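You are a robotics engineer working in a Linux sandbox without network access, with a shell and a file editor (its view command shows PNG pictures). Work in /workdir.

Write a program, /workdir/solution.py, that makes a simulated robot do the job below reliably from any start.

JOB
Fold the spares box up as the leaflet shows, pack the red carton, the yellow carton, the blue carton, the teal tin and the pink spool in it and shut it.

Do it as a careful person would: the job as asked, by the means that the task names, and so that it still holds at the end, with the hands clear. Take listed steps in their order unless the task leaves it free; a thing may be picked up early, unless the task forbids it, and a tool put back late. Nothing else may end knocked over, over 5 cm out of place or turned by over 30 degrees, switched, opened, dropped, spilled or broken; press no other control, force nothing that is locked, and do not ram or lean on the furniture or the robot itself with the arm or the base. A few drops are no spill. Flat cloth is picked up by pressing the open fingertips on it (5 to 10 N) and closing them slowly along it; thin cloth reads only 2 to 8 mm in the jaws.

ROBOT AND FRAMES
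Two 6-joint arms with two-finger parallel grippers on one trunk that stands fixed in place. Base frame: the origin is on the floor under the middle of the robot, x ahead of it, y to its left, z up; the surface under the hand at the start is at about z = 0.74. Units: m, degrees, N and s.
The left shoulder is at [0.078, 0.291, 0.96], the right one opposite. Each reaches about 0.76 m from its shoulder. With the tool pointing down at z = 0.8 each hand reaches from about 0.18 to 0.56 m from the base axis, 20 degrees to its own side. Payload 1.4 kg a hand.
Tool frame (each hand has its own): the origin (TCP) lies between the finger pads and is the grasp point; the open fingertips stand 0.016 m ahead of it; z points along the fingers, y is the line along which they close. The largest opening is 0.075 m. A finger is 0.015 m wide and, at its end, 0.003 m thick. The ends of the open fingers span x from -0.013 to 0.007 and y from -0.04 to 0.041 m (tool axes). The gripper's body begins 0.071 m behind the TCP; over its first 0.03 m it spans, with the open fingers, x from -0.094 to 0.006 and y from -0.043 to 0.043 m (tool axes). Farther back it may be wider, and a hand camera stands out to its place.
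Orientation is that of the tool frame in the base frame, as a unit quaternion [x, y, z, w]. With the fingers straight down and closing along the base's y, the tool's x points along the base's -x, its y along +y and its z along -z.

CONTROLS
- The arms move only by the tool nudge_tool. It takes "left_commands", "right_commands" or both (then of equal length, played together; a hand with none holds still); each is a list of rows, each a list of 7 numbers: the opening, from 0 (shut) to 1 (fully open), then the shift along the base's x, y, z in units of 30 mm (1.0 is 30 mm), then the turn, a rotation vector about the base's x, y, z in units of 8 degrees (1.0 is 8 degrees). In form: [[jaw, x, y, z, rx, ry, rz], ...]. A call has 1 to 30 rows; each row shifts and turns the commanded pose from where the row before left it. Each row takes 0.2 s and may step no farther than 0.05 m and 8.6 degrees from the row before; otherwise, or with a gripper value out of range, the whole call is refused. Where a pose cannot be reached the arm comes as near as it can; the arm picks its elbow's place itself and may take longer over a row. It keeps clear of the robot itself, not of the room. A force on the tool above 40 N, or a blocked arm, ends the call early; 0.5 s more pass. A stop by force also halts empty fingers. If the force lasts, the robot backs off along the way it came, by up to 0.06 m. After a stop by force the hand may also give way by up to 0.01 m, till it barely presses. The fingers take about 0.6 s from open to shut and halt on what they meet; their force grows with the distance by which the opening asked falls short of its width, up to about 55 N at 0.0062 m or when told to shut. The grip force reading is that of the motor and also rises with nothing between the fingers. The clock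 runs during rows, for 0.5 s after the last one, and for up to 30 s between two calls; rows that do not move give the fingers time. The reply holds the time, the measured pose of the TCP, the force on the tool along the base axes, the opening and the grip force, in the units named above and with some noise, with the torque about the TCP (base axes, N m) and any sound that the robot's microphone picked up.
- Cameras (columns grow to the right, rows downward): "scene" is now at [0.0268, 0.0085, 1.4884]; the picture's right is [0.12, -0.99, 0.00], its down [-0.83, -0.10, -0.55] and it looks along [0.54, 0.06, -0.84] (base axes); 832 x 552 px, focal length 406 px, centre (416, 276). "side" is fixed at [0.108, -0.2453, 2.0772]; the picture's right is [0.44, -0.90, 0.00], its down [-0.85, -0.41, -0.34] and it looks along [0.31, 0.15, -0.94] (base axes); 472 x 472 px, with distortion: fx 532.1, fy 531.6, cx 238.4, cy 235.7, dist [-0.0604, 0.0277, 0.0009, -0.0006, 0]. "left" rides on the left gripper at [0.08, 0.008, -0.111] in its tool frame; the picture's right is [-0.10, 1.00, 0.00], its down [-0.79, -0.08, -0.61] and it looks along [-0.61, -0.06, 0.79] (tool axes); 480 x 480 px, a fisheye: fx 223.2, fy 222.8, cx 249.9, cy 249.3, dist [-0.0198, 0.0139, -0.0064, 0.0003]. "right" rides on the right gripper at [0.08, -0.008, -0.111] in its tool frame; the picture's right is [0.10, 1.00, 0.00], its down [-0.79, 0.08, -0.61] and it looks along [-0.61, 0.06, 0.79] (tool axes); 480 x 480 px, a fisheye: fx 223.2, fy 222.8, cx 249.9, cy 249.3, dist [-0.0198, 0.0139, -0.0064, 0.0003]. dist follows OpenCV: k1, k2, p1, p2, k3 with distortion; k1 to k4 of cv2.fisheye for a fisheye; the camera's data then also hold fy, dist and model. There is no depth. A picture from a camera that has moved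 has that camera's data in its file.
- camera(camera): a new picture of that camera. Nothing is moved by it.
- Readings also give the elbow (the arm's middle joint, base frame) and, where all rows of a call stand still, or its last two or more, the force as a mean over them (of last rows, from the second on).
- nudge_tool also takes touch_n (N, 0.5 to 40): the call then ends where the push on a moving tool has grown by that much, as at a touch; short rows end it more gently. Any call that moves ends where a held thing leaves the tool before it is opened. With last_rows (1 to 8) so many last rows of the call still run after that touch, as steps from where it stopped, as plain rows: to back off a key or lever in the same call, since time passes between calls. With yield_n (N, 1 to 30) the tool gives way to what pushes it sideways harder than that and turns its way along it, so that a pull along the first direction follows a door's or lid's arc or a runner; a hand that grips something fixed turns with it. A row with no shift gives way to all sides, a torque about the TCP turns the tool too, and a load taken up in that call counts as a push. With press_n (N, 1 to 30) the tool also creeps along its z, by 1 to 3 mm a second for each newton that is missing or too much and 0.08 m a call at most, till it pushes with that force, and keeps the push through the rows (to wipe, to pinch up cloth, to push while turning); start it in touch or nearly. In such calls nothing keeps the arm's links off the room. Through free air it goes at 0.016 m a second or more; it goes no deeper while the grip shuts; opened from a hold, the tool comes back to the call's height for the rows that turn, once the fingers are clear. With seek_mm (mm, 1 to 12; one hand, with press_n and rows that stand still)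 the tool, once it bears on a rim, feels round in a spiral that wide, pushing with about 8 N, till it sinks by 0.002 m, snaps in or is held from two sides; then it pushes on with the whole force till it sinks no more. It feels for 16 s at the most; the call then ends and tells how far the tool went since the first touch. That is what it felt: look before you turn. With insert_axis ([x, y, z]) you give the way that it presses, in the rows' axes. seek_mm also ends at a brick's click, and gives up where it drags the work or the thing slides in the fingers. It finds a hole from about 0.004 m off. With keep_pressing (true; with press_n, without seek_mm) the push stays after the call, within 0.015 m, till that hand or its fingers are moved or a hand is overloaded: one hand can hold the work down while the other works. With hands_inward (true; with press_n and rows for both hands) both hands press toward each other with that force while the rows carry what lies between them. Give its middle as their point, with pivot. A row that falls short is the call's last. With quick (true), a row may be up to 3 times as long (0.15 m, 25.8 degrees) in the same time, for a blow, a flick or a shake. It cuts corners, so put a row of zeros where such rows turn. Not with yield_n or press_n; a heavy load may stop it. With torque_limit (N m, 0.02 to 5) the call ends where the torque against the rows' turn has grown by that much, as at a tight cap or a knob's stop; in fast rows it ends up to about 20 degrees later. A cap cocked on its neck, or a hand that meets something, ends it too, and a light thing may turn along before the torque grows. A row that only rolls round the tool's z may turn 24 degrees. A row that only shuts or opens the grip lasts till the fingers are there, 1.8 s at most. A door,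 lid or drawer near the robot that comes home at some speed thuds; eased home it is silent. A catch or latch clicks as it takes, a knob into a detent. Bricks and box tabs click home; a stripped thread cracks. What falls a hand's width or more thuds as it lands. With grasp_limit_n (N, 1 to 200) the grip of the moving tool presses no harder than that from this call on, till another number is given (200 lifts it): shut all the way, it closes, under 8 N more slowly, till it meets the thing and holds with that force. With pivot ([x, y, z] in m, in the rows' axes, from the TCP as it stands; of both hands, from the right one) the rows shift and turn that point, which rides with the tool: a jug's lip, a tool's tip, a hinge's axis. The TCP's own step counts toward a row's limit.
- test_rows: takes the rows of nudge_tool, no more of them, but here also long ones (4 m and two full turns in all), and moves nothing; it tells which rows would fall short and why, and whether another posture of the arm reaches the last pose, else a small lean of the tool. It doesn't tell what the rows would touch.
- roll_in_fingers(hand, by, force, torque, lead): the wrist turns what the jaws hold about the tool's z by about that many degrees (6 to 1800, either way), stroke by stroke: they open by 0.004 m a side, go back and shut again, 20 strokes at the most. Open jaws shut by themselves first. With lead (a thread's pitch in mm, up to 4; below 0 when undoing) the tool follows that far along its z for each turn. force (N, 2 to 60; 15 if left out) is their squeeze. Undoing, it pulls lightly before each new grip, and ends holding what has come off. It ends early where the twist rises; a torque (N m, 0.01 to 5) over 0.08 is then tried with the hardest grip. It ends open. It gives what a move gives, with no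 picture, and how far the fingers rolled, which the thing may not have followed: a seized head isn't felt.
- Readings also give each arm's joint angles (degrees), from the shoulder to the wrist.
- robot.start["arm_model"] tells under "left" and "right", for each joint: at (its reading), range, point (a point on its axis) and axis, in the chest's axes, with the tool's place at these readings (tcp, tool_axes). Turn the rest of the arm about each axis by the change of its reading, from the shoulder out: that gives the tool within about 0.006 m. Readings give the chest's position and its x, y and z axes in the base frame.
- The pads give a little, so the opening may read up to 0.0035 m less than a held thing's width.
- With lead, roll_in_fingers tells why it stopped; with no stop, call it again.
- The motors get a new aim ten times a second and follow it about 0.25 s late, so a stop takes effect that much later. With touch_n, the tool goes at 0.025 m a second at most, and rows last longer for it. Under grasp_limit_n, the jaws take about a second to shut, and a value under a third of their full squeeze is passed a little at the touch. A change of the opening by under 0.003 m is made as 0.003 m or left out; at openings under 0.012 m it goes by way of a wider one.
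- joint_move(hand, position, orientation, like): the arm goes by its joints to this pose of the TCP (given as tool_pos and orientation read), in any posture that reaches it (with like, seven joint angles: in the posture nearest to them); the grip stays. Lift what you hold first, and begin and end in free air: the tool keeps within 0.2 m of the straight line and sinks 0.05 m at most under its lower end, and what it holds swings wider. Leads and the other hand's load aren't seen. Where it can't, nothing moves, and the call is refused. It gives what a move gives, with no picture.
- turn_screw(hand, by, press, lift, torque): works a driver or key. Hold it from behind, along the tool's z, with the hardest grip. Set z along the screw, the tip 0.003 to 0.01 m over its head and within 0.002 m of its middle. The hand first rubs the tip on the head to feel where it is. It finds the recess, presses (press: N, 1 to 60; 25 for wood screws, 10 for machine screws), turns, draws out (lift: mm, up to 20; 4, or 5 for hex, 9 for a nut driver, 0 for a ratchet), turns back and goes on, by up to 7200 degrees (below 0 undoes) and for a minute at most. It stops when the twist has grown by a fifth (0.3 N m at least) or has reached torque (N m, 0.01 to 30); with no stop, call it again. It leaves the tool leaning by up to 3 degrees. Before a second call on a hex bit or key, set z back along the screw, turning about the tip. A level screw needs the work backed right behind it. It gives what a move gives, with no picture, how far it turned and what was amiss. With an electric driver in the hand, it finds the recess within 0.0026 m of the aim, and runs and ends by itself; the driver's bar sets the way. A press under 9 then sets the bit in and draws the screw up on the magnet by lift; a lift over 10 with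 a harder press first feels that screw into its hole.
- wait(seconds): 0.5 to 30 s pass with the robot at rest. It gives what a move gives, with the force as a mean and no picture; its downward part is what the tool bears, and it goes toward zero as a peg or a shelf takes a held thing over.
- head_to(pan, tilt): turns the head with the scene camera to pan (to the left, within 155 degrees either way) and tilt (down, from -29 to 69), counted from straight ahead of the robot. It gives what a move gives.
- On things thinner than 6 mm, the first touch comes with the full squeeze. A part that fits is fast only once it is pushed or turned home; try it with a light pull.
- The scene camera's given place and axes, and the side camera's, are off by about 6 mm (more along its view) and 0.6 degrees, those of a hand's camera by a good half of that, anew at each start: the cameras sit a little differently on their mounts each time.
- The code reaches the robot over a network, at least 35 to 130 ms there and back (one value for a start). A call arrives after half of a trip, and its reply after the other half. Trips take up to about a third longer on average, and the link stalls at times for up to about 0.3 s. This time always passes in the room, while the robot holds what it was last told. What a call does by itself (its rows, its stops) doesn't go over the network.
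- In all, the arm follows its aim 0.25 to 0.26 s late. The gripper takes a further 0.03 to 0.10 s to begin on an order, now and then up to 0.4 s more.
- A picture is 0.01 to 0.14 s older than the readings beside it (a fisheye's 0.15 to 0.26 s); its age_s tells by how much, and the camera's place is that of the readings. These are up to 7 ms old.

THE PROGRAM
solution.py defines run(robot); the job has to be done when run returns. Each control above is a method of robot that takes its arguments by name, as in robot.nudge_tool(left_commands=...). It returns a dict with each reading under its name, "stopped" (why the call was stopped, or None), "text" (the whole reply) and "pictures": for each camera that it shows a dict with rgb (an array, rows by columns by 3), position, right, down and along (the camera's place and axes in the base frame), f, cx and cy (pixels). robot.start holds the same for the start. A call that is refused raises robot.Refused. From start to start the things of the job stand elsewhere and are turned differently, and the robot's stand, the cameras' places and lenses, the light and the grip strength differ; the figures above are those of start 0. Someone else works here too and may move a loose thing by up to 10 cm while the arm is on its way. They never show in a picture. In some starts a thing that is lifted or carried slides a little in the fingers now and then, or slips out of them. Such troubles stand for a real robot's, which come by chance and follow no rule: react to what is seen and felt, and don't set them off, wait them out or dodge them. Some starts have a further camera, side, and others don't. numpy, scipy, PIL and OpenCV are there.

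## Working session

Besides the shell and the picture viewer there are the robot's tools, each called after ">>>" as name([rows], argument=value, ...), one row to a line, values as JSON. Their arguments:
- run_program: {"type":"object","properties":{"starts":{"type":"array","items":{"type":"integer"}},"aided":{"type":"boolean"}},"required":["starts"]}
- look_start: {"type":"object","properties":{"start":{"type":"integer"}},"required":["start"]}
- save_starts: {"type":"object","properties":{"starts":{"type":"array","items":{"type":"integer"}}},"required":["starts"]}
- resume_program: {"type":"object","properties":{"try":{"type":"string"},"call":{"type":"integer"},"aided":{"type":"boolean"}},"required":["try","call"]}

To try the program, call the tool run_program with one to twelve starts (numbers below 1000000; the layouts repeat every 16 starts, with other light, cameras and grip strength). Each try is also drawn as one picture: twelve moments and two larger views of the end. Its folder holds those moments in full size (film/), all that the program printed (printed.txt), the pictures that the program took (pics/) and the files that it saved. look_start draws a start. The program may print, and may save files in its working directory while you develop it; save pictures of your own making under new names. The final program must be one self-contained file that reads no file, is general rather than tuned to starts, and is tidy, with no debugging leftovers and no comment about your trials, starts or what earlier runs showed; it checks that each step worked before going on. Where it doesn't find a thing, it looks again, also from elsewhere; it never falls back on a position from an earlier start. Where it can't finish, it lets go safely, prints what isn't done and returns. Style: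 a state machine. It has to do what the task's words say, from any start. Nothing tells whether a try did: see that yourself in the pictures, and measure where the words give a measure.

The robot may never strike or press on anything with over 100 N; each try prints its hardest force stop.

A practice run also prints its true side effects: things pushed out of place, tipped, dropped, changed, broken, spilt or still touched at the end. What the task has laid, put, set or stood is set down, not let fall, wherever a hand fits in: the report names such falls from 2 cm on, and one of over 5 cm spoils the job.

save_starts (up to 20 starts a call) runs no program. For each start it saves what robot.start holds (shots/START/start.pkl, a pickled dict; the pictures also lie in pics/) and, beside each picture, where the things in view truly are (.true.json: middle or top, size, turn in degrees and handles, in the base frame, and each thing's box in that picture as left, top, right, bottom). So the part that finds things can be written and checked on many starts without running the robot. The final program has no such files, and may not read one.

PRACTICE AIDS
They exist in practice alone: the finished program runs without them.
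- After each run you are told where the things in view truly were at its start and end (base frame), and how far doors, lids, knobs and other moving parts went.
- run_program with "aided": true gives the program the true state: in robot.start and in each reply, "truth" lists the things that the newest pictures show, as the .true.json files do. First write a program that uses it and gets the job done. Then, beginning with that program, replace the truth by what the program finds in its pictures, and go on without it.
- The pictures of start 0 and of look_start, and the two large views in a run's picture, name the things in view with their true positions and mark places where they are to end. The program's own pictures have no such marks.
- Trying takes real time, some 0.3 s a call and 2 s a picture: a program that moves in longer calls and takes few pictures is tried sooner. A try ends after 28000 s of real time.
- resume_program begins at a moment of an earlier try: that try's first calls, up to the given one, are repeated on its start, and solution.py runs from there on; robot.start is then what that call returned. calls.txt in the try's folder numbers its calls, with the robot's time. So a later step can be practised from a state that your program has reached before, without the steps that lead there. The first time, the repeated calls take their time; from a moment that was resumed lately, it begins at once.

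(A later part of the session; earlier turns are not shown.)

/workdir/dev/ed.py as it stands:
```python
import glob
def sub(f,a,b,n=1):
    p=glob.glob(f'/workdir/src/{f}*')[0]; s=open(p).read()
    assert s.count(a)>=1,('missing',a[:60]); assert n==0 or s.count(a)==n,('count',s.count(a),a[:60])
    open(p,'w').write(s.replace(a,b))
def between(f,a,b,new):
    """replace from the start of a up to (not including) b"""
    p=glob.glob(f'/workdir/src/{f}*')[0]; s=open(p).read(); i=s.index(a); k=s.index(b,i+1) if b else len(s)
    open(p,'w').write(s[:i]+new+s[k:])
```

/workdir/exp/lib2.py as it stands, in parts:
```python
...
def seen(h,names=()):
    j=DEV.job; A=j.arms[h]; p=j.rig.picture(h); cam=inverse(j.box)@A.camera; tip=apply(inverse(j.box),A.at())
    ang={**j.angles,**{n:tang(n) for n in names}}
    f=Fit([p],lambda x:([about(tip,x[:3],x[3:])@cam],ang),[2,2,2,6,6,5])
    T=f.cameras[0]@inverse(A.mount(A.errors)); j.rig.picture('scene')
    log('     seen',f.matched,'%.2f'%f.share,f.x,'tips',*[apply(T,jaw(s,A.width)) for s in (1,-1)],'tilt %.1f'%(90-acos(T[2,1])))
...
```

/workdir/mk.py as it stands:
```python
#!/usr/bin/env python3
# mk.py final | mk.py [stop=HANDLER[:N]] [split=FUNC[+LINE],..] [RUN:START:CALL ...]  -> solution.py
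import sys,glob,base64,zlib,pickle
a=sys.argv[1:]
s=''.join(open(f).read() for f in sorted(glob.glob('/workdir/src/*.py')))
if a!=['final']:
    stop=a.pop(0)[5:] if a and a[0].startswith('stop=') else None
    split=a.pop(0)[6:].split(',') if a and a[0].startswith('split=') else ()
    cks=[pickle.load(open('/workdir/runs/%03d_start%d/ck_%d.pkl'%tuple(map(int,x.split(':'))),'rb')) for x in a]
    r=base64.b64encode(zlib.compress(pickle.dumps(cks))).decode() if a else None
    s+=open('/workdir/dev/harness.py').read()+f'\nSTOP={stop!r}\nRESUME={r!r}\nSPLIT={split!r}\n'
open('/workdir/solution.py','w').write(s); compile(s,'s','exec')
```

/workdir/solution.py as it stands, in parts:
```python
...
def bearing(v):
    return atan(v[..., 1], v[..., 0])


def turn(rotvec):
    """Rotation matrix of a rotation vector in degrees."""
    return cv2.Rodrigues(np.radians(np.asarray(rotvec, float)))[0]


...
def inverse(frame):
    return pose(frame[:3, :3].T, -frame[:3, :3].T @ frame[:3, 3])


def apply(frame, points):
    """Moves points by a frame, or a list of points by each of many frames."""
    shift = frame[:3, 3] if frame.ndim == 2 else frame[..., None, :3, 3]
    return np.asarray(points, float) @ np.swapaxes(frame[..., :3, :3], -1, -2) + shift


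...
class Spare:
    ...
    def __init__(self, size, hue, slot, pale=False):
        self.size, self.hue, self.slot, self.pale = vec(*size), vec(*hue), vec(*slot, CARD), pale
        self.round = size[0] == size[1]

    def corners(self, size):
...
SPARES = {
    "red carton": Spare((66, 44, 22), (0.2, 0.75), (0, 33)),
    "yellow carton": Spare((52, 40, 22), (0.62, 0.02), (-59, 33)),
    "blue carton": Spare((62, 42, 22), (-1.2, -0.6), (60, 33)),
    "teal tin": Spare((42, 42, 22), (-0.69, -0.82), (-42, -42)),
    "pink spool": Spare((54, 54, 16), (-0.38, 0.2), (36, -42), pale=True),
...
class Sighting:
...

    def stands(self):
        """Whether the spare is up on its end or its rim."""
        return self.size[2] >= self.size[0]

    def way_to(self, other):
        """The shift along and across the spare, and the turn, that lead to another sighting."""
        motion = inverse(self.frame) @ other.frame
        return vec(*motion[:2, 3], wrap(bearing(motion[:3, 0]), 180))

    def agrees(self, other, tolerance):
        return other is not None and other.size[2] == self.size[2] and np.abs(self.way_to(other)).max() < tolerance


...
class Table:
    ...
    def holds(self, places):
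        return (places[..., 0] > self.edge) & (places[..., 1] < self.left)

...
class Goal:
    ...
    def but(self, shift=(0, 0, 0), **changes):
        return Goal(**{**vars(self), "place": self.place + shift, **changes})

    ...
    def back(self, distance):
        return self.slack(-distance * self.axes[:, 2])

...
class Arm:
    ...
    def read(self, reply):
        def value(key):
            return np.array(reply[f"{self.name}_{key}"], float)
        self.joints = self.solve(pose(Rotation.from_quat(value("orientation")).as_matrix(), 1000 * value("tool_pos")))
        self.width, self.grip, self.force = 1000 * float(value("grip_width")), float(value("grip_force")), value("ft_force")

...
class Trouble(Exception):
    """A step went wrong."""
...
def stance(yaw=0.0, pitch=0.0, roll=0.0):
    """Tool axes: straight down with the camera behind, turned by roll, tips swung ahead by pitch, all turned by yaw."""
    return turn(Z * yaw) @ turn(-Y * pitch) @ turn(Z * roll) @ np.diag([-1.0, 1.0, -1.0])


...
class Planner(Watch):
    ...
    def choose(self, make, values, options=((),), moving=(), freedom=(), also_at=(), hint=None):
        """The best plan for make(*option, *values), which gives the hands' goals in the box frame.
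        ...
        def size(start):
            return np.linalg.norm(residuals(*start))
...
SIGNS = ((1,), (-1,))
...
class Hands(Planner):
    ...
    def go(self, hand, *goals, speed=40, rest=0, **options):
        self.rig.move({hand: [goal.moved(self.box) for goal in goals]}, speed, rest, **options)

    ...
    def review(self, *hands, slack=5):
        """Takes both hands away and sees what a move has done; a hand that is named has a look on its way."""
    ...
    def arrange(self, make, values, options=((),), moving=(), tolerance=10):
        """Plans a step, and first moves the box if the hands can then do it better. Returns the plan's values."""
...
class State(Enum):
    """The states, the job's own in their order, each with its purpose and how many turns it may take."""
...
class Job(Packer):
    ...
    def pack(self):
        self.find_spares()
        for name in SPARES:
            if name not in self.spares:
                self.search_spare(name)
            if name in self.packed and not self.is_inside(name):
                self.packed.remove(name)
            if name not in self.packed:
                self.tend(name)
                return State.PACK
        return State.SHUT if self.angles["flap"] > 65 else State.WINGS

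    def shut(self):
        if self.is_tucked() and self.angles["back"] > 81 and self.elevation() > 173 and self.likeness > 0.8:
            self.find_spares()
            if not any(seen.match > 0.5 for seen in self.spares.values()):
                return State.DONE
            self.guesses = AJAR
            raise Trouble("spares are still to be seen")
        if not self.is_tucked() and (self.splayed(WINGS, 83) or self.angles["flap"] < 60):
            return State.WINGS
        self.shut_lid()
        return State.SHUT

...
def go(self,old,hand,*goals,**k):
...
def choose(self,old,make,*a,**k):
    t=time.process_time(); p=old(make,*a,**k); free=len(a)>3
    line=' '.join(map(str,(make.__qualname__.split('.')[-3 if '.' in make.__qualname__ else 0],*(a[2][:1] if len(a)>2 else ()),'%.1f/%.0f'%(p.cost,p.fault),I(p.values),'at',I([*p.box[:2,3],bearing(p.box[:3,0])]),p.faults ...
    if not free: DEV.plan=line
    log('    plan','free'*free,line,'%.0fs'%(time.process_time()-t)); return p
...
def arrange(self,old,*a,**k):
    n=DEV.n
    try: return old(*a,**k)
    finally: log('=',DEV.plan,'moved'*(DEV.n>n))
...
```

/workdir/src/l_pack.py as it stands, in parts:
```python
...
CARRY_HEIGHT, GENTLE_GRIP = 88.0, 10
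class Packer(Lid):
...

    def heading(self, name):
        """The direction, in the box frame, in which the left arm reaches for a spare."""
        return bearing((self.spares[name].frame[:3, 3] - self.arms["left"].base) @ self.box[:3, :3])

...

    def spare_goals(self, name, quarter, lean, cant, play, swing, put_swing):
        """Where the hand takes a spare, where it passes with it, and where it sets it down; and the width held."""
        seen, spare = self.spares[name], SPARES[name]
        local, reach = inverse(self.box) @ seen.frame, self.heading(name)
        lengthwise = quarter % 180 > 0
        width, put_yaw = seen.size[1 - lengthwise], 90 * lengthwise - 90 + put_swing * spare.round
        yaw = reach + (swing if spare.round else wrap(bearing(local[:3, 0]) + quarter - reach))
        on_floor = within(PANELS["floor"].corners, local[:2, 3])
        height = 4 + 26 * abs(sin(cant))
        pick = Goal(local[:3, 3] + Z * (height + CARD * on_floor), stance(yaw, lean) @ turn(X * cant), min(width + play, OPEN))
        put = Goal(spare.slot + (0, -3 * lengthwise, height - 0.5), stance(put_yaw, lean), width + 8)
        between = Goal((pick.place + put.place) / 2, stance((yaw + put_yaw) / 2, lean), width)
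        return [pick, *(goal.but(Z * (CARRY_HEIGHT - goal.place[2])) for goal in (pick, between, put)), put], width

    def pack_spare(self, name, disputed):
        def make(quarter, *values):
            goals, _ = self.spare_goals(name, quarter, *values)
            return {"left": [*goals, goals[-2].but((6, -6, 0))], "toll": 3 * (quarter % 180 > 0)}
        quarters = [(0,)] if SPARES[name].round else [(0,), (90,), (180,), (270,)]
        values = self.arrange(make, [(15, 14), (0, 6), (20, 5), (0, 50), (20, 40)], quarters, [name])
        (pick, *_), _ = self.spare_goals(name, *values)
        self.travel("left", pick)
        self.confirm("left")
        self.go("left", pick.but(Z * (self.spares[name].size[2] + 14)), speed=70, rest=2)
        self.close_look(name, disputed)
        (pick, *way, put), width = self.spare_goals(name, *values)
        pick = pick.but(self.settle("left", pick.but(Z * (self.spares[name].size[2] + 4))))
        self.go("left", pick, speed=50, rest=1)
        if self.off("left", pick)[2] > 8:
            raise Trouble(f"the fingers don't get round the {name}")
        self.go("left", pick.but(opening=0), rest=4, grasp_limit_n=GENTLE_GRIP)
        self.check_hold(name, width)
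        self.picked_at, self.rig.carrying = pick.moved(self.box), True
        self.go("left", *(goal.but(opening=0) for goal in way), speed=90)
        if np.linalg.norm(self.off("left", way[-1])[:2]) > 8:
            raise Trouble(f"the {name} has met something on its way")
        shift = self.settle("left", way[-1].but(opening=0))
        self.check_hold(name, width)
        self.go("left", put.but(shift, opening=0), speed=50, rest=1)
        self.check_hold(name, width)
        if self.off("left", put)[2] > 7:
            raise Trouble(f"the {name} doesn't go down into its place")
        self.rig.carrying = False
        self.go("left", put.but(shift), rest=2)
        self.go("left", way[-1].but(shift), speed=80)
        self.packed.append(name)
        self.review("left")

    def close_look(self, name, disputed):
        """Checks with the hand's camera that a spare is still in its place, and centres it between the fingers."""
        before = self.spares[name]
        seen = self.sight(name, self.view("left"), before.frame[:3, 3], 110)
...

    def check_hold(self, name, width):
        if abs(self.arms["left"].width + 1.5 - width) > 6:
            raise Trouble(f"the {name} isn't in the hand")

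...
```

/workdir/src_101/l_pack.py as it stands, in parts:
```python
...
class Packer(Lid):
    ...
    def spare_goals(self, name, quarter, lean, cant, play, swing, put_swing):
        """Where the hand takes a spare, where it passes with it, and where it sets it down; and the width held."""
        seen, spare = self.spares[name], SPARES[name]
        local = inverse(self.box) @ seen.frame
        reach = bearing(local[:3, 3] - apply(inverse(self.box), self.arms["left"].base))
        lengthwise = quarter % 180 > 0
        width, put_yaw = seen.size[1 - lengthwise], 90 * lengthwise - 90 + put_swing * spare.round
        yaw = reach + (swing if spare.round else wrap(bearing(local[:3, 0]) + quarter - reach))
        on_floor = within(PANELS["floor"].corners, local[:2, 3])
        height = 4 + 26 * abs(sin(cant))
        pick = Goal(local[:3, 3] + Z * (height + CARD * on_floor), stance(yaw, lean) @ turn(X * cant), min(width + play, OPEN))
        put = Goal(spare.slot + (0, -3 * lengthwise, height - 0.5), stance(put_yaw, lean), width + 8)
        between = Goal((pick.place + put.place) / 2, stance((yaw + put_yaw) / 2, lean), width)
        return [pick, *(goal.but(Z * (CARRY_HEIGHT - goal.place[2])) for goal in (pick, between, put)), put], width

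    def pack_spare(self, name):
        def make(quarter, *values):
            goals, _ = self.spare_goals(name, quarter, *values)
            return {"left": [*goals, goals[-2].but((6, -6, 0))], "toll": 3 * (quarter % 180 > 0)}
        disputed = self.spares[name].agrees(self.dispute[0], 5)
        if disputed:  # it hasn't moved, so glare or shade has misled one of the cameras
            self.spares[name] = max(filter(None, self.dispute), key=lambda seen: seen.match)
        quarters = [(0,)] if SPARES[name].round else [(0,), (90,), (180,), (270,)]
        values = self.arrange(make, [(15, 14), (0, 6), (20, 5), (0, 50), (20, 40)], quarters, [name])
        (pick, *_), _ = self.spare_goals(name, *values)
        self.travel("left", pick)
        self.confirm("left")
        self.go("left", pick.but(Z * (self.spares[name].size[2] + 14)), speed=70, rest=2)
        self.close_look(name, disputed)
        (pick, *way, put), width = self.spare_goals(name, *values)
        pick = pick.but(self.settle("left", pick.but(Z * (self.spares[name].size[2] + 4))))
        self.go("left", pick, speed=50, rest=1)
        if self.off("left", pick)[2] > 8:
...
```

>>> run_program(starts=[67,71,75], aided=true)

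```text
start 67: the program ran to its end; ended at 894 s after 454 calls; force stops 0; side effects: none; picture: runs/105_start67/film.png
truly, at the start (base frame, m): spares box middle [0.398, -0.148, 0.741], turned 167.0 degrees; red carton middle [0.271, 0.108, 0.751], turned -90.0 degrees; spares box inside top [0.398, -0.149, 0.743], turned 167.0 degrees; yellow carton middle [0.364, 0.141, 0.751], turned -80.0 degrees; blue carton middle [0.513, 0.09, 0.751], turned -108.0 degrees; teal tin middle [0.359, 0.225, 0.751], turned -117.0 degrees; pink spool middle [0.44, 0.189, 0.748], turned -122.0 degrees; spares box right side middle [0.275, -0.118, 0.741], turned to 0.0 degrees (shut 90.0, open 0.0); spares box inner wall middle [0.438, 0.019, 0.741], turned to 0.0 degrees (shut 90.0, open 0.0); spares box right back ear middle [0.249, -0.231, 0.741], turned to 0.0 degrees (shut 90.0, open 0.0); spares box right front ear middle [0.303, -0.004, 0.741], turned to -0.0 degrees (shut 90.0, open 0.0); spares box wall top middle [0.432, -0.007, 0.741], turned to -0.0 degrees (shut 90.0, open 0.0); spares box back wall middle [0.371, -0.261, 0.741], turned to -0.0 degrees (shut 90.0, open 0.0); spares box front wall middle [0.425, -0.034, 0.741], turned to -0.0 degrees (shut 90.0, open 0.0); spares box left side middle [0.521, -0.177, 0.741], turned to 0.0 degrees (shut 90.0, open 0.0); spares box right lid wing middle [0.231, -0.345, 0.741], turned to 0.0 degrees (shut 90.0, open 0.0)
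truly, at the end (base frame, m): spares box middle [0.337, -0.22, 0.741], turned 163.0 degrees; red carton middle [0.315, -0.227, 0.754], turned -117.0 degrees; spares box inside top [0.337, -0.221, 0.743], turned 163.0 degrees; yellow carton middle [0.291, -0.168, 0.754], turned -107.0 degrees; blue carton middle [0.405, -0.208, 0.754], turned 73.0 degrees; teal tin middle [0.309, -0.017, 0.754], turned -125.0 degrees; pink spool middle [0.433, 0.195, 0.766], turned 164.0 degrees; spares box lid flap middle [0.238, -0.538, 0.741], turned to 0.0 degrees (shut 90.0, open 0.0); spares box lid middle [0.27, -0.437, 0.742], turned to -0.0 degrees (shut 90.0, open 0.0); spares box left lid wing middle [0.38, -0.474, 0.742], turned to 0.0 degrees (shut 90.0, open 0.0); spares box right lid wing middle [0.158, -0.405, 0.742], turned to 0.0 degrees (shut 90.0, open 0.0); spares box back wall middle [0.303, -0.331, 0.742], turned to 0.0 degrees (shut 90.0, open 0.0); spares box left back ear middle [0.423, -0.367, 0.742], turned to 0.0 degrees (shut 90.0, open 0.0); spares box right back ear middle [0.183, -0.293, 0.742], turned to 0.0 degrees (shut 90.0, open 0.0)
truly, parts that move: spares box right side turns from 90 (shut) to 0 (open) degrees: 0 at the start, 0 to 0.1 on the way, 0.1 at the end; spares box inner wall turns from 90 (shut) to 0 (open) degrees: 0 at the start, 0 to 0 on the way, -0 at the end; spares box right back ear turns from 90 (shut) to 0 (open) degrees: 0 at the start, 0 to 0 on the way, 0 at the end; spares box right front ear turns from 90 (shut) to 0 (open) degrees: -0 at the start, -0 to -0 on the way, 0 at the end; spares box wall top turns from 90 (shut) to 0 (open) degrees: -0 at the start, -0 to -0 on the way, -0 at the end; spares box back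 wall turns from 90 (shut) to 0 (open) degrees: -0 at the start, -0 to -0 on the way, 0 at the end; spares box front wall turns from 90 (shut) to 0 (open) degrees: -0 at the start, -0 to 0.1 on the way, 0 at the end; spares box left side turns from 90 (shut) to 0 (open) degrees: 0 at the start, 0 to 0 on the way, 0 at the end
Trouble while packing the spares: the teal tin isn't where it was seen
Trouble while packing the spares: the teal tin isn't in the hand
Trouble while packing the spares: the teal tin isn't where it was seen
Trouble while packing the spares: the teal tin isn't where it was seen
Trouble while packing the spares: the teal tin isn't where it was seen
Trouble while packing the spares: the teal tin isn't where it was seen
Trouble while packing the spares: the teal tin isn't where it was seen
Trouble while packing the spares: the teal tin isn't where it was seen
Trouble while packing the spares: the teal tin isn't where it was seen
Trouble while packing the spares: the teal tin isn't where it was seen
Trouble while packing the spares: the hands find no room for the next step
Trouble while packing the spares: the hands find no room for the next step
Trouble while packing the spares: the hands find no room for the next step
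Trouble while packing the spares: the hands find no room for the next step
Trouble while packing the spares: the hands find no room for the next step
Trouble while packing the spares: the hands find no room for the next step
Trouble while packing the spares: the hands find no room for the next step
Trouble while packing the spares: the hands find no room for the next step
Not done: folding the wings, folding the flap, packing the spares, shutting the lid

start 71: the program ran to its end; ended at 809 s after 326 calls; force stops 0; side effects: none; picture: runs/105_start71/film.png
truly, at the start (base frame, m): spares box middle [0.334, -0.202, 0.741], turned 167.0 degrees; red carton middle [0.244, 0.022, 0.751], turned -124.0 degrees; spares box inside top [0.333, -0.204, 0.743], turned 167.0 degrees; yellow carton middle [0.354, 0.028, 0.751], turned -74.0 degrees; blue carton middle [0.465, 0.059, 0.751], turned -90.0 degrees; teal tin middle [0.328, 0.123, 0.751], turned -79.0 degrees; pink spool middle [0.402, 0.114, 0.748], turned -90.0 degrees; spares box front wall middle [0.359, -0.089, 0.741], turned to -0.0 degrees (shut 90.0, open 0.0); spares box right side middle [0.211, -0.175, 0.741], turned to 0.0 degrees (shut 90.0, open 0.0); spares box right front ear middle [0.237, -0.06, 0.741], turned to -0.0 degrees (shut 90.0, open 0.0); spares box wall top middle [0.366, -0.062, 0.741], turned to -0.0 degrees (shut 90.0, open 0.0); spares box inner wall middle [0.372, -0.035, 0.741], turned to -0.0 degrees (shut 90.0, open 0.0); spares box back wall middle [0.308, -0.316, 0.741], turned to -0.0 degrees (shut 90.0, open 0.0); spares box left side middle [0.457, -0.23, 0.741], turned to 0.0 degrees (shut 90.0, open 0.0); spares box right back ear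 middle [0.185, -0.287, 0.741], turned to 0.0 degrees (shut 90.0, open 0.0); spares box left front ear middle [0.483, -0.116, 0.741], turned to -0.0 degrees (shut 90.0, open 0.0)
truly, at the end (base frame, m): spares box middle [0.314, -0.176, 0.741], turned 166.0 degrees; red carton middle [0.314, -0.098, 0.754], turned -103.0 degrees; spares box inside top [0.313, -0.178, 0.743], turned 166.0 degrees; yellow carton middle [0.264, -0.132, 0.754], turned -99.0 degrees; blue carton middle [0.381, -0.16, 0.754], turned -102.0 degrees; teal tin middle [0.325, 0.127, 0.761], turned -40.0 degrees; pink spool middle [0.41, 0.11, 0.767], turned -42.0 degrees; spares box lid flap middle [0.235, -0.501, 0.741], turned to 0.0 degrees (shut 90.0, open 0.0); spares box lid middle [0.26, -0.397, 0.741], turned to -0.0 degrees (shut 90.0, open 0.0); spares box left lid wing middle [0.372, -0.428, 0.742], turned to 0.0 degrees (shut 90.0, open 0.0); spares box right lid wing middle [0.147, -0.373, 0.742], turned to 0.0 degrees (shut 90.0, open 0.0); spares box back wall middle [0.286, -0.289, 0.741], turned to 0.0 degrees (shut 90.0, open 0.0); spares box left back ear middle [0.409, -0.318, 0.742], turned to 0.0 degrees (shut 90.0, open 0.0); spares box right back ear middle [0.164, -0.259, 0.742], turned to 0.0 degrees (shut 90.0, open 0.0); spares box left side middle [0.436, -0.206, 0.742], turned to 0.0 degrees (shut 90.0, open 0.0)
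truly, parts that move: spares box front wall turns from 90 (shut) to 0 (open) degrees: -0 at the start, -0 to -0 on the way, 0 at the end; spares box right side turns from 90 (shut) to 0 (open) degrees: 0 at the start, 0 to 0 on the way, 0 at the end; spares box right front ear turns from 90 (shut) to 0 (open) degrees: -0 at the start, -0 to -0 on the way, 0 at the end; spares box wall top turns from 90 (shut) to 0 (open) degrees: -0 at the start, -0 to -0 on the way, -0 at the end; spares box inner wall turns from 90 (shut) to 0 (open) degrees: -0 at the start, -0 to -0 on the way, -0 at the end; spares box back wall turns from 90 (shut) to 0 (open) degrees: -0 at the start, -0 to -0 on the way, 0 at the end; spares box left side turns from 90 (shut) to 0 (open) degrees: 0 at the start, 0 to 0 on the way, 0 at the end; spares box right back ear turns from 90 (shut) to 0 (open) degrees: 0 at the start, 0 to 0 on the way, 0 at the end
Trouble while packing the spares: the hands find no room for the next step
Trouble while packing the spares: the hands find no room for the next step
Trouble while packing the spares: the hands find no room for the next step
Trouble while packing the spares: the hands find no room for the next step
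Trouble while packing the spares: the hands find no room for the next step
Trouble while packing the spares: the hands find no room for the next step
Trouble while packing the spares: the hands find no room for the next step
Trouble while packing the spares: the hands find no room for the next step
Trouble while packing the spares: the hands find no room for the next step
Trouble while packing the spares: the hands find no room for the next step
Trouble while packing the spares: the hands find no room for the next step
Trouble while packing the spares: the hands find no room for the next step
Trouble while packing the spares: the hands find no room for the next step
Trouble while packing the spares: the hands find no room for the next step
Trouble while packing the spares: the hands find no room for the next step
Trouble while packing the spares: the hands find no room for the next step
Trouble while packing the spares: the hands find no room for the next step
Trouble while packing the spares: the hands find no room for the next step
Trouble while packing the spares: the hands find no room for the next step
Trouble while packing the spares: the hands find no room for the next step
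Trouble while packing the spares: the hands find no room for the next step
Trouble while packing the spares: the hands find no room for the next step
Trouble while packing the spares: the hands find no room for the next step
Trouble while packing the spares: the hands find no room for the next step
Trouble while packing the spares: the hands find no room for the next step
Trouble while packing the spares: the hands find no room for the next step
Trouble while packing the spares: the hands find no room for the next step
Not done: folding the wings, folding the flap, packing the spares, shutting the lid

start 75: the program ran to its end; ended at 1085 s after 588 calls; force stops 0; side effects: none; picture: runs/105_start75/film.png
truly, at the start (base frame, m): spares box middle [0.44, -0.161, 0.741], turned -179.0 degrees; red carton middle [0.283, 0.11, 0.751], turned -91.0 degrees; spares box inside top [0.44, -0.162, 0.743], turned -179.0 degrees; yellow carton middle [0.372, 0.091, 0.751], turned -105.0 degrees; blue carton middle [0.527, 0.086, 0.751], turned -97.0 degrees; teal tin middle [0.365, 0.165, 0.751], turned -97.0 degrees; pink spool middle [0.477, 0.172, 0.748], turned -100.0 degrees; spares box right side middle [0.313, -0.163, 0.741], turned to 0.0 degrees (shut 90.0, open 0.0); spares box right front ear middle [0.311, -0.046, 0.741], turned to -0.0 degrees (shut 90.0, open 0.0); spares box front wall middle [0.437, -0.044, 0.741], turned to -0.0 degrees (shut 90.0, open 0.0); spares box right back ear middle [0.316, -0.279, 0.741], turned to 0.0 degrees (shut 90.0, open 0.0); spares box wall top middle [0.437, -0.017, 0.741], turned to -0.0 degrees (shut 90.0, open 0.0); spares box inner wall middle [0.436, 0.011, 0.741], turned to 0.0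 degrees (shut 90.0, open 0.0); spares box back wall middle [0.442, -0.277, 0.741], turned to -0.0 degrees (shut 90.0, open 0.0); spares box left side middle [0.566, -0.158, 0.741], turned to 0.0 degrees (shut 90.0, open 0.0); spares box left front ear middle [0.563, -0.041, 0.741], turned to -0.0 degrees (shut 90.0, open 0.0)
truly, at the end (base frame, m): spares box middle [0.373, -0.138, 0.741], turned -179.0 degrees; red carton middle [0.373, -0.101, 0.754], turned -88.0 degrees; spares box inside top [0.373, -0.14, 0.743], turned -179.0 degrees; yellow carton middle [0.306, -0.103, 0.754], turned -106.0 degrees; blue carton middle [0.433, -0.103, 0.754], turned -88.0 degrees; teal tin middle [0.345, 0.129, 0.761], turned -65.0 degrees; pink spool middle [0.469, 0.179, 0.766], turned 156.0 degrees; spares box lid flap middle [0.378, -0.472, 0.741], turned to 0.0 degrees (shut 90.0, open 0.0); spares box right lid wing middle [0.26, -0.37, 0.742], turned to 0.0 degrees (shut 90.0, open 0.0); spares box lid middle [0.376, -0.365, 0.741], turned to -0.0 degrees (shut 90.0, open 0.0); spares box right back ear middle [0.249, -0.255, 0.742], turned to 0.1 degrees (shut 90.0, open 0.0); spares box left lid wing middle [0.492, -0.367, 0.742], turned to 0.0 degrees (shut 90.0, open 0.0); spares box back wall middle [0.375, -0.254, 0.741], turned to 0.0 degrees (shut 90.0, open 0.0)
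truly, parts that move: spares box right side turns from 90 (shut) to 0 (open) degrees: 0 at the start, 0 to 0.1 on the way, 0.1 at the end; spares box right front ear turns from 90 (shut) to 0 (open) degrees: -0 at the start, -0 to -0 on the way, 0 at the end; spares box front wall turns from 90 (shut) to 0 (open) degrees: -0 at the start, -0 to -0 on the way, 0 at the end; spares box right back ear turns from 90 (shut) to 0 (open) degrees: 0 at the start, 0 to 0.1 on the way, 0.1 at the end; spares box wall top turns from 90 (shut) to 0 (open) degrees: -0 at the start, -0 to -0 on the way, 0 at the end; spares box inner wall turns from 90 (shut) to 0 (open) degrees: 0 at the start, 0 to 0 on the way, -0 at the end; spares box back wall turns from 90 (shut) to 0 (open) degrees: -0 at the start, -0 to -0 on the way, 0 at the end; spares box left side turns from 90 (shut) to 0 (open) degrees: 0 at the start, 0 to 0.1 on the way, 0.1 at the end
Trouble while packing the spares: the teal tin isn't where it was seen
Trouble while packing the spares: the teal tin isn't in the hand
Trouble while packing the spares: the teal tin isn't where it was seen
Trouble while packing the spares: the teal tin isn't in the hand
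Trouble while packing the spares: the teal tin isn't in the hand
Trouble while packing the spares: the teal tin isn't where it was seen
Trouble while packing the spares: the teal tin isn't where it was seen
Trouble while packing the spares: the teal tin isn't in the hand
Trouble while packing the spares: the teal tin isn't in the hand
Trouble while packing the spares: the teal tin isn't in the hand
Trouble while packing the spares: the teal tin isn't in the hand
Trouble while packing the spares: the teal tin isn't in the hand
Trouble while packing the spares: the teal tin isn't in the hand
Trouble while packing the spares: the teal tin isn't in the hand
Trouble while packing the spares: the teal tin isn't in the hand
Trouble while packing the spares: the teal tin isn't where it was seen
Trouble while packing the spares: the teal tin isn't where it was seen
Trouble while packing the spares: the teal tin isn't in the hand
Trouble while packing the spares: the teal tin isn't in the hand
Trouble while packing the spares: the teal tin isn't in the hand
Trouble while packing the spares: the teal tin isn't in the hand
Trouble while packing the spares: the teal tin isn't in the hand
Trouble while packing the spares: the teal tin isn't in the hand
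Trouble while packing the spares: the teal tin isn't where it was seen
Not done: folding the wings, folding the flap, packing the spares, shutting the lid
```

```bash
cd /workdir && for s in 67 75; do echo == $s; f=runs/105_start$s/log.txt; n=$(grep -n "^= .* teal" $f | head -1 | cut -d: -f1); tail -n +$((n-4)) $f | grep "teal\|lay_down\|pack_spare+16" | grep -v "  plan\|TROUBLE" | cut -c1-110 | sed 's/teal tin//; s/^ *//' | head -34; done; grep "plan.*teal" runs/105_start71/log.txt | head -3;  grep "plan.*teal" runs/105_start67/log.txt | tail -2
```

```text
== 67
spare 61   [-64 329] 0.56 h22 err[4 7 0]
= pack_spare  0.0/0 [0 15 0 20 0 20] at [354 -99 -15]  
spare 64 hand  [-68 324] 0.72 h42 err[0 2 0]
spare 67   [-64 329] 0.55 h22 err[4 7 0]
= lay_down  0.0/0 [1 0 15] at [354 -99 -15]  
spare 68 hand  [-68 322] 0.70 h42 err[1 0 0]
185 lay_down+10 L[-69 306 33] off[2 1 0] F[1 1 0] w0.0 g38 
spare 71   [-62 299] 0.44 h22 err[4 7 0]
= pack_spare  0.0/0 [0 15 0 20 0 20] at [354 -99 -15]  
spare 74 hand  [-56 291] 0.47 h22 err[10 -1 0]
198 pack_spare+16 L[-63 291 4] off[-1 1 -1] F[0 1 0] w21.7 g10 
spare 77   [-62 300] 0.51 h22 err[5 7 0]
= pack_spare  0.0/0 [0 15 0 20 0 20] at [354 -99 -15]  
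spare 80 hand  [-67 294] 0.70 h42 err[0 2 0]
spare 83   [-62 300] 0.51 h22 err[5 7 0]
= lay_down  0.0/0 [1 0 15] at [354 -99 -15]  
spare 84 hand  [-58 288] 0.44 h22 err[9 -4 0]
225 lay_down+10 L[-68 276 33] off[1 2 1] F[1 0 0] w0.0 g38 
spare 87   [-64 269] 0.43 h22 err[5 6 0]
= pack_spare  0.0/0 [0 15 0 20 0 20] at [354 -99 -15]  
spare 90 hand  [-69 264] 0.67 h42 err[0 1 0]
spare 93   [-64 269] 0.43 h22 err[5 6 0]
= lay_down  0.0/0 [1 0 15] at [354 -99 -15]  
spare 94 hand  [-59 257] 0.44 h22 err[9 -6 0]
247 lay_down+10 L[-70 246 33] off[2 1 1] F[-3 2 0] w0.0 g39 
spare 97   [-66 239] 0.47 h22 err[5 6 0]
= pack_spare  0.0/0 [0 15 0 20 0 20] at [354 -99 -15]  
spare 100 hand  [-72 234] 0.64 h42 err[-2 1 0]
spare 103   [-66 239] 0.46 h22 err[5 6 0]
= lay_down  0.0/0 [1 0 15] at [354 -99 -15]  
spare 104 hand  [-64 228] 0.43 h22 err[6 -5 0]
269 lay_down+10 L[-76 216 33] off[2 1 1] F[-1 1 1] w0.0 g39 
spare 107   [-71 216] 0.49 h22 err[4 5 0]
spare 112   [-79 233] 0.45 h22 err[4 6 0]
== 75
spare 60   [7 310] 0.63 h22 err[2 3 0]
= pack_spare  0.5/0 [0 22 1 22 -32 8] at [372 -137 0]  
spare 63 hand  [5 292] 0.59 h22 err[0 -15 0]
spare 66   [7 310] 0.63 h22 err[2 3 0]
= pack_spare  0.5/0 [0 22 1 22 -32 8] at [372 -137 0]  
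spare 69 hand  [6 293] 0.59 h22 err[1 -14 0]
190 pack_spare+16 L[7 310 5] off[1 -1 0] F[0 0 1] w21.5 g14 
spare 72   [16 312] 0.69 h22 err[3 3 0]
= pack_spare  0.5/0 [0 22 1 22 -32 8] at [372 -136 0]  
spare 75 hand  [14 296] 0.52 h22 err[1 -13 0]
spare 78   [16 312] 0.69 h22 err[3 3 0]
= pack_spare  0.5/0 [0 22 1 22 -32 8] at [372 -137 0]  
spare 81 hand  [15 296] 0.52 h22 err[2 -13 0]
222 pack_spare+16 L[16 312 5] off[1 -1 0] F[0 0 0] w21.8 g12 
spare 84   [23 317] 0.68 h22 err[3 3 0]
= pack_spare  0.4/0 [0 22 1 22 -24 6] at [372 -137 0]  
spare 87 hand  [26 305] 0.53 h22 err[6 -9 0]
240 pack_spare+16 L[19 312 5] off[0 -1 0] F[0 1 0] w21.8 g12 
spare 90   [24 317] 0.67 h22 err[4 4 0]
= pack_spare  0.4/0 [0 22 1 22 -22 6] at [372 -137 0]  
spare 93 hand  [18 314] 0.76 h42 err[-2 1 0]
spare 96   [23 316] 0.67 h22 err[3 3 0]
= lay_down  0.0/0 [1 0 15] at [372 -137 0]  
spare 97 hand  [17 314] 0.76 h42 err[-3 1 0]
267 lay_down+10 L[5 301 33] off[1 1 0] F[2 0 0] w0.0 g43 
spare 100   [7 291] 0.54 h22 err[2 3 0]
= pack_spare  0.5/0 [0 22 1 22 -32 8] at [372 -137 0]  
spare 103 hand  [5 276] 0.70 h22 err[0 -12 0]
spare 106   [7 291] 0.54 h22 err[2 3 0]
= pack_spare  0.5/0 [0 22 1 22 -32 8] at [372 -137 0]  
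spare 109 hand  [5 276] 0.69 h22 err[0 -12 0]
294 pack_spare+16 L[5 276 5] off[0 0 0] F[0 0 1] w21.8 g12 
spare 112   [4 291] 0.67 h22 err[3 2 0]
= pack_spare  0.5/0 [0 22 1 22 -32 8] at [372 -137 0]  
    plan  tumble teal tin 45.5/8 [-1 -101 8] at [330 -208 -13] {'ltable': 5, 'lthings': 8} 0s
    plan  tumble teal tin 27.2/6 [-1 63 0] at [330 -208 -13] {'ltable': 6, 'lthings': 4} 0s
    plan  pack_spare teal tin 148.7/16 [0 41 -5 20 7 -9] at [341 -217 -17] {'lthings': 6} 1s
    plan free pack_spare teal tin 303.8/18 [0 15 0 20 -7 18] at [356 -69 -17]  1s
```

```bash
cd /workdir && cat > /tmp/e.py <<'E'
exec(open('dev/ed.py').read())
between('d_s','''
    def stands(self):''','''
    def way_to''','''        self.round = size[0] == size[1]
''')
between('l_','    def heading(self, name):','    def spare_goals(','')
sub('l_','''        local, reach = inverse(self.box) @ seen.frame, self.heading(name)
''','''        local = inverse(self.box) @ seen.frame
        reach = bearing(local[:3, 3] - apply(inverse(self.box), self.arms["left"].base))
''')
sub('l_','spare.round','seen.round',2)
between('l_','    def pack_spare(self, name, disputed):','        values = self.arrange(make, [(15, 14), (0, 6)','''    def pack_spare(self, name):
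        def make(quarter, *values):
            goals, _ = self.spare_goals(name, quarter, *values)
            return {"left": [*goals, goals[-2].but((6, -6, 0))], "toll": (3 + 9 * on_end) * (quarter % 180 > 0)}
        disputed = self.spares[name].agrees(self.dispute[0], 5)
        if disputed:  # it hasn't moved, so glare or shade has misled one of the cameras
            self.spares[name] = max(filter(None, self.dispute), key=lambda seen: seen.match)
        on_end = self.spares[name].size[2] == SPARES[name].size[0]
        quarters = [(0,)] if self.spares[name].round else [(0,), (90,), (180,), (270,)]
''')
sub('l_','''rest=4, grasp_limit_n=GENTLE_GRIP)
        self.check_hold(name, width)
''','''rest=4, grasp_limit_n=GENTLE_GRIP)
        if (on_end or SPARES[name].round) and self.holds(SPARES[name].size[2]):
            self.lay_down(name, pick)
        else:
            self.stow(name, width, pick, way, put)
        self.review("left")

    def lay_down(self, name, pick):
        """Tips a spare that is held by its faces beyond its balance, and lets it sink on to one of them."""
        def make(sign, swing, lean):
            axes = stance(bearing(pick.axes[:, 1]) - 90 + swing, lean) @ turn(X * sign * 42)
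            tipped = pick.but(Z * 10, axes=axes, opening=SPARES[name].size[2] + 8)
            return {"left": [tipped, tipped.back(55)]}
        tipped, clear = make(*self.choose(make, [(0, 30), (10, 8)], SIGNS, [name]).values)["left"]
        self.go("left", pick.but(Z * 12, opening=0), tipped.but(opening=0), tipped, speed=60, rest=2)
        self.go("left", clear)

    def stow(self, name, width, pick, way, put):
        """Carries a spare that has just been taken to its slot, and sets it down there."""
        self.check_hold(name, width)
''')
sub('l_','''        self.packed.append(name)
        self.review("left")
''','''        self.packed.append(name)
''')
between('l_','    def check_hold(','            raise Trouble(f"the {name} isn\'t in the hand")','''    def holds(self, width):
        return abs(self.arms["left"].width + 1.5 - width) <= 6

    def check_hold(self, name, width):
        if not self.holds(width):
''')
between('m_','''            if name not in self.packed:
                self.tend''','    def shut(self)','''        name = min((name for name in SPARES if name not in self.packed), key=lambda name: self.attempts[name], default=None)
        if name is None:
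            return State.SHUT if self.angles["flap"] > 65 else State.WINGS
        try:
            self.pack_spare(name)
        except Cramped:
            self.attempts[name] += 1  # the others go first, which makes room
            raise
        return State.PACK

''')
E
python3 /tmp/e.py; ./mk.py stop=wings,pack:16; cat dev/tumble.py >> solution.py; echo "Job.sides=packtest" >> solution.py; python3 -c "compile(open('solution.py').read(),'s','exec')"; sed -n 42,80p src/l_pack.py
```

```text
        put = Goal(spare.slot + (0, -3 * lengthwise, height - 0.5), stance(put_yaw, lean), width + 8)
        between = Goal((pick.place + put.place) / 2, stance((yaw + put_yaw) / 2, lean), width)
        return [pick, *(goal.but(Z * (CARRY_HEIGHT - goal.place[2])) for goal in (pick, between, put)), put], width

    def pack_spare(self, name):
        def make(quarter, *values):
            goals, _ = self.spare_goals(name, quarter, *values)
            return {"left": [*goals, goals[-2].but((6, -6, 0))], "toll": (3 + 9 * on_end) * (quarter % 180 > 0)}
        disputed = self.spares[name].agrees(self.dispute[0], 5)
        if disputed:  # it hasn't moved, so glare or shade has misled one of the cameras
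            self.spares[name] = max(filter(None, self.dispute), key=lambda seen: seen.match)
        on_end = self.spares[name].size[2] == SPARES[name].size[0]
        quarters = [(0,)] if self.spares[name].round else [(0,), (90,), (180,), (270,)]
        values = self.arrange(make, [(15, 14), (0, 6), (20, 5), (0, 50), (20, 40)], quarters, [name])
        (pick, *_), _ = self.spare_goals(name, *values)
        self.travel("left", pick)
        self.confirm("left")
        self.go("left", pick.but(Z * (self.spares[name].size[2] + 14)), speed=70, rest=2)
        self.close_look(name, disputed)
        (pick, *way, put), width = self.spare_goals(name, *values)
        pick = pick.but(self.settle("left", pick.but(Z * (self.spares[name].size[2] + 4))))
        self.go("left", pick, speed=50, rest=1)
        if self.off("left", pick)[2] > 8:
            raise Trouble(f"the fingers don't get round the {name}")
        self.go("left", pick.but(opening=0), rest=4, grasp_limit_n=GENTLE_GRIP)
        if (on_end or SPARES[name].round) and self.holds(SPARES[name].size[2]):
            self.lay_down(name, pick)
        else:
            self.stow(name, width, pick, way, put)
        self.review("left")

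    def lay_down(self, name, pick):
        """Tips a spare that is held by its faces beyond its balance, and lets it sink on to one of them."""
        def make(sign, swing, lean):
            axes = stance(bearing(pick.axes[:, 1]) - 90 + swing, lean) @ turn(X * sign * 42)
            tipped = pick.but(Z * 10, axes=axes, opening=SPARES[name].size[2] + 8)
            return {"left": [tipped, tipped.back(55)]}
        tipped, clear = make(*self.choose(make, [(0, 30), (10, 8)], SIGNS, [name]).values)["left"]
        self.go("left", pick.but(Z * 12, opening=0), tipped.but(opening=0), tipped, speed=60, rest=2)
```

>>> run_program(starts=[67,71,75], aided=true)

```text
start 67: the program ran to its end; ended at 451 s after 233 calls; force stops 0; side effects: none; picture: runs/106_start67/film.png
truly, at the start (base frame, m): spares box middle [0.398, -0.148, 0.741], turned 167.0 degrees; red carton middle [0.271, 0.108, 0.751], turned -90.0 degrees; spares box inside top [0.398, -0.149, 0.743], turned 167.0 degrees; yellow carton middle [0.364, 0.141, 0.751], turned -80.0 degrees; blue carton middle [0.513, 0.09, 0.751], turned -108.0 degrees; teal tin middle [0.359, 0.225, 0.751], turned -117.0 degrees; pink spool middle [0.44, 0.189, 0.748], turned -122.0 degrees; spares box right side middle [0.275, -0.118, 0.741], turned to 0.0 degrees (shut 90.0, open 0.0); spares box inner wall middle [0.438, 0.019, 0.741], turned to 0.0 degrees (shut 90.0, open 0.0); spares box right back ear middle [0.249, -0.231, 0.741], turned to 0.0 degrees (shut 90.0, open 0.0); spares box right front ear middle [0.303, -0.004, 0.741], turned to -0.0 degrees (shut 90.0, open 0.0); spares box wall top middle [0.432, -0.007, 0.741], turned to -0.0 degrees (shut 90.0, open 0.0); spares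 box back wall middle [0.371, -0.261, 0.741], turned to -0.0 degrees (shut 90.0, open 0.0); spares box front wall middle [0.425, -0.034, 0.741], turned to -0.0 degrees (shut 90.0, open 0.0); spares box left side middle [0.521, -0.177, 0.741], turned to 0.0 degrees (shut 90.0, open 0.0); spares box right lid wing middle [0.231, -0.345, 0.741], turned to 0.0 degrees (shut 90.0, open 0.0)
truly, at the end (base frame, m): spares box middle [0.332, -0.144, 0.741], turned 162.0 degrees; red carton middle [0.355, -0.112, 0.754], turned -113.0 degrees; spares box inside top [0.331, -0.145, 0.743], turned 162.0 degrees; yellow carton middle [0.299, -0.098, 0.754], turned -112.0 degrees; blue carton middle [0.398, -0.135, 0.754], turned -108.0 degrees; teal tin middle [0.279, -0.169, 0.754], turned 0.0 degrees; pink spool middle [0.353, -0.194, 0.751], turned 166.0 degrees; spares box lid flap middle [0.229, -0.461, 0.741], turned to 0.0 degrees (shut 90.0, open 0.0); spares box lid middle [0.262, -0.36, 0.741], turned to -0.0 degrees (shut 90.0, open 0.0); spares box left lid wing middle [0.371, -0.399, 0.742], turned to 0.0 degrees (shut 90.0, open 0.0); spares box right lid wing middle [0.15, -0.327, 0.742], turned to 0.0 degrees (shut 90.0, open 0.0); spares box back wall middle [0.296, -0.254, 0.741], turned to 0.0 degrees (shut 90.0, open 0.0); spares box left back ear middle [0.416, -0.293, 0.742], turned to 0.0 degrees (shut 90.0, open 0.0); spares box right back ear middle [0.176, -0.215, 0.742], turned to 0.0 degrees (shut 90.0, open 0.0)
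truly, parts that move: spares box right side turns from 90 (shut) to 0 (open) degrees: 0 at the start, 0 to 0 on the way, 0 at the end; spares box inner wall turns from 90 (shut) to 0 (open) degrees: 0 at the start, 0 to 0 on the way, -0 at the end; spares box right back ear turns from 90 (shut) to 0 (open) degrees: 0 at the start, 0 to 0 on the way, 0 at the end; spares box right front ear turns from 90 (shut) to 0 (open) degrees: -0 at the start, -0 to -0 on the way, 0 at the end; spares box wall top turns from 90 (shut) to 0 (open) degrees: -0 at the start, -0 to -0 on the way, 0 at the end; spares box back wall turns from 90 (shut) to 0 (open) degrees: -0 at the start, -0 to -0 on the way, 0 at the end; spares box front wall turns from 90 (shut) to 0 (open) degrees: -0 at the start, -0 to 0.1 on the way, 0.1 at the end; spares box left side turns from 90 (shut) to 0 (open) degrees: 0 at the start, 0 to 0 on the way, 0 at the end
Trouble while packing the spares: the teal tin isn't where it was seen
Trouble while packing the spares: the pink spool isn't where it was seen

start 71: the program ran to its end; ended at 516 s after 235 calls; force stops 0; side effects: none; picture: runs/106_start71/film.png
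truly, at the start (base frame, m): spares box middle [0.334, -0.202, 0.741], turned 167.0 degrees; red carton middle [0.244, 0.022, 0.751], turned -124.0 degrees; spares box inside top [0.333, -0.204, 0.743], turned 167.0 degrees; yellow carton middle [0.354, 0.028, 0.751], turned -74.0 degrees; blue carton middle [0.465, 0.059, 0.751], turned -90.0 degrees; teal tin middle [0.328, 0.123, 0.751], turned -79.0 degrees; pink spool middle [0.402, 0.114, 0.748], turned -90.0 degrees; spares box front wall middle [0.359, -0.089, 0.741], turned to -0.0 degrees (shut 90.0, open 0.0); spares box right side middle [0.211, -0.175, 0.741], turned to 0.0 degrees (shut 90.0, open 0.0); spares box right front ear middle [0.237, -0.06, 0.741], turned to -0.0 degrees (shut 90.0, open 0.0); spares box wall top middle [0.366, -0.062, 0.741], turned to -0.0 degrees (shut 90.0, open 0.0); spares box inner wall middle [0.372, -0.035, 0.741], turned to -0.0 degrees (shut 90.0, open 0.0); spares box back wall middle [0.308, -0.316, 0.741], turned to -0.0 degrees (shut 90.0, open 0.0); spares box left side middle [0.457, -0.23, 0.741], turned to 0.0 degrees (shut 90.0, open 0.0); spares box right back ear middle [0.185, -0.287, 0.741], turned to 0.0 degrees (shut 90.0, open 0.0); spares box left front ear middle [0.483, -0.116, 0.741], turned to -0.0 degrees (shut 90.0, open 0.0)
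truly, at the end (base frame, m): spares box middle [0.315, -0.179, 0.741], turned 166.0 degrees; red carton middle [0.314, -0.096, 0.754], turned -104.0 degrees; spares box inside top [0.314, -0.18, 0.743], turned 166.0 degrees; yellow carton middle [0.262, -0.132, 0.754], turned -94.0 degrees; blue carton middle [0.381, -0.163, 0.754], turned -103.0 degrees; teal tin middle [0.328, 0.122, 0.761], turned -40.0 degrees; pink spool middle [0.404, 0.113, 0.767], turned -45.0 degrees; spares box lid flap middle [0.235, -0.503, 0.741], turned to 0.0 degrees (shut 90.0, open 0.0); spares box lid middle [0.26, -0.399, 0.742], turned to -0.0 degrees (shut 90.0, open 0.0); spares box left lid wing middle [0.372, -0.43, 0.742], turned to 0.0 degrees (shut 90.0, open 0.0); spares box right lid wing middle [0.147, -0.375, 0.742], turned to 0.0 degrees (shut 90.0, open 0.0); spares box back wall middle [0.287, -0.292, 0.742], turned to 0.0 degrees (shut 90.0, open 0.0); spares box left back ear middle [0.409, -0.321, 0.742], turned to 0.0 degrees (shut 90.0, open 0.0); spares box right back ear middle [0.165, -0.261, 0.742], turned to 0.1 degrees (shut 90.0, open 0.0)
truly, parts that move: spares box front wall turns from 90 (shut) to 0 (open) degrees: -0 at the start, -0 to -0 on the way, 0 at the end; spares box right side turns from 90 (shut) to 0 (open) degrees: 0 at the start, 0 to 0 on the way, 0 at the end; spares box right front ear turns from 90 (shut) to 0 (open) degrees: -0 at the start, -0 to -0 on the way, 0 at the end; spares box wall top turns from 90 (shut) to 0 (open) degrees: -0 at the start, -0 to -0 on the way, -0 at the end; spares box inner wall turns from 90 (shut) to 0 (open) degrees: -0 at the start, -0 to -0 on the way, -0 at the end; spares box back wall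 turns from 90 (shut) to 0 (open) degrees: -0 at the start, -0 to -0 on the way, 0 at the end; spares box left side turns from 90 (shut) to 0 (open) degrees: 0 at the start, 0 to 0 on the way, 0 at the end; spares box right back ear turns from 90 (shut) to 0 (open) degrees: 0 at the start, 0 to 0.1 on the way, 0.1 at the end
Trouble while packing the spares: the hands find no room for the next step
Trouble while packing the spares: the hands find no room for the next step
Trouble while packing the spares: the hands find no room for the next step
Trouble while packing the spares: the hands find no room for the next step
Trouble while packing the spares: the hands find no room for the next step
Trouble while packing the spares: the hands find no room for the next step
Trouble while packing the spares: the hands find no room for the next step
Trouble while packing the spares: the hands find no room for the next step
Trouble while packing the spares: the hands find no room for the next step
Trouble while packing the spares: the hands find no room for the next step
Trouble while packing the spares: the hands find no room for the next step
Trouble while packing the spares: the hands find no room for the next step

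start 75: the program ran to its end; ended at 510 s after 267 calls; force stops 1, the hardest at 40 N; side effects: none; picture: runs/106_start75/film.png
truly, at the start (base frame, m): spares box middle [0.44, -0.161, 0.741], turned -179.0 degrees; red carton middle [0.283, 0.11, 0.751], turned -91.0 degrees; spares box inside top [0.44, -0.162, 0.743], turned -179.0 degrees; yellow carton middle [0.372, 0.091, 0.751], turned -105.0 degrees; blue carton middle [0.527, 0.086, 0.751], turned -97.0 degrees; teal tin middle [0.365, 0.165, 0.751], turned -97.0 degrees; pink spool middle [0.477, 0.172, 0.748], turned -100.0 degrees; spares box right side middle [0.313, -0.163, 0.741], turned to 0.0 degrees (shut 90.0, open 0.0); spares box right front ear middle [0.311, -0.046, 0.741], turned to -0.0 degrees (shut 90.0, open 0.0); spares box front wall middle [0.437, -0.044, 0.741], turned to -0.0 degrees (shut 90.0, open 0.0); spares box right back ear middle [0.316, -0.279, 0.741], turned to 0.0 degrees (shut 90.0, open 0.0); spares box wall top middle [0.437, -0.017, 0.741], turned to -0.0 degrees (shut 90.0, open 0.0); spares box inner wall middle [0.436, 0.011, 0.741], turned to 0.0 degrees (shut 90.0, open 0.0); spares box back wall middle [0.442, -0.277, 0.741], turned to -0.0 degrees (shut 90.0, open 0.0); spares box left side middle [0.566, -0.158, 0.741], turned to 0.0 degrees (shut 90.0, open 0.0); spares box left front ear middle [0.563, -0.041, 0.741], turned to -0.0 degrees (shut 90.0, open 0.0)
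truly, at the end (base frame, m): spares box middle [0.376, -0.13, 0.741], turned -177.0 degrees; red carton middle [0.374, -0.101, 0.754], turned -88.0 degrees; spares box inside top [0.376, -0.132, 0.743], turned -177.0 degrees; yellow carton middle [0.31, -0.099, 0.754], turned -87.0 degrees; blue carton middle [0.434, -0.096, 0.754], turned -86.0 degrees; teal tin middle [0.336, -0.17, 0.754], turned -123.0 degrees; pink spool middle [0.414, -0.169, 0.751], turned -146.0 degrees; spares box lid flap middle [0.391, -0.464, 0.742], turned to 0.0 degrees (shut 90.0, open 0.0); spares box right lid wing middle [0.27, -0.366, 0.742], turned to 0.0 degrees (shut 90.0, open 0.0); spares box lid middle [0.386, -0.357, 0.741], turned to -0.0 degrees (shut 90.0, open 0.0); spares box right back ear middle [0.255, -0.251, 0.742], turned to 0.0 degrees (shut 90.0, open 0.0); spares box left lid wing middle [0.502, -0.355, 0.742], turned to 0.0 degrees (shut 90.0, open 0.0); spares box back wall middle [0.381, -0.246, 0.741], turned to 0.0 degrees (shut 90.0, open 0.0)
truly, parts that move: spares box right side turns from 90 (shut) to 0 (open) degrees: 0 at the start, 0 to 0.1 on the way, 0 at the end; spares box right front ear turns from 90 (shut) to 0 (open) degrees: -0 at the start, -0 to -0 on the way, 0 at the end; spares box front wall turns from 90 (shut) to 0 (open) degrees: -0 at the start, -0 to -0 on the way, 0 at the end; spares box right back ear turns from 90 (shut) to 0 (open) degrees: 0 at the start, 0 to 0 on the way, 0 at the end; spares box wall top turns from 90 (shut) to 0 (open) degrees: -0 at the start, -0 to -0 on the way, 0 at the end; spares box inner wall turns from 90 (shut) to 0 (open) degrees: 0 at the start, 0 to 0 on the way, -0 at the end; spares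 box back wall turns from 90 (shut) to 0 (open) degrees: -0 at the start, -0 to -0 on the way, 0 at the end; spares box left side turns from 90 (shut) to 0 (open) degrees: 0 at the start, 0 to 0 on the way, 0 at the end
Trouble while packing the spares: the teal tin isn't where it was seen
Trouble while packing the spares: stopped in row 14 (left hand): the force on the tool passed its limit at 40 N (the readings are from after the stop); the commanded pose is now the measured one
Trouble while packing the spares: the pink spool isn't where it was seen
```

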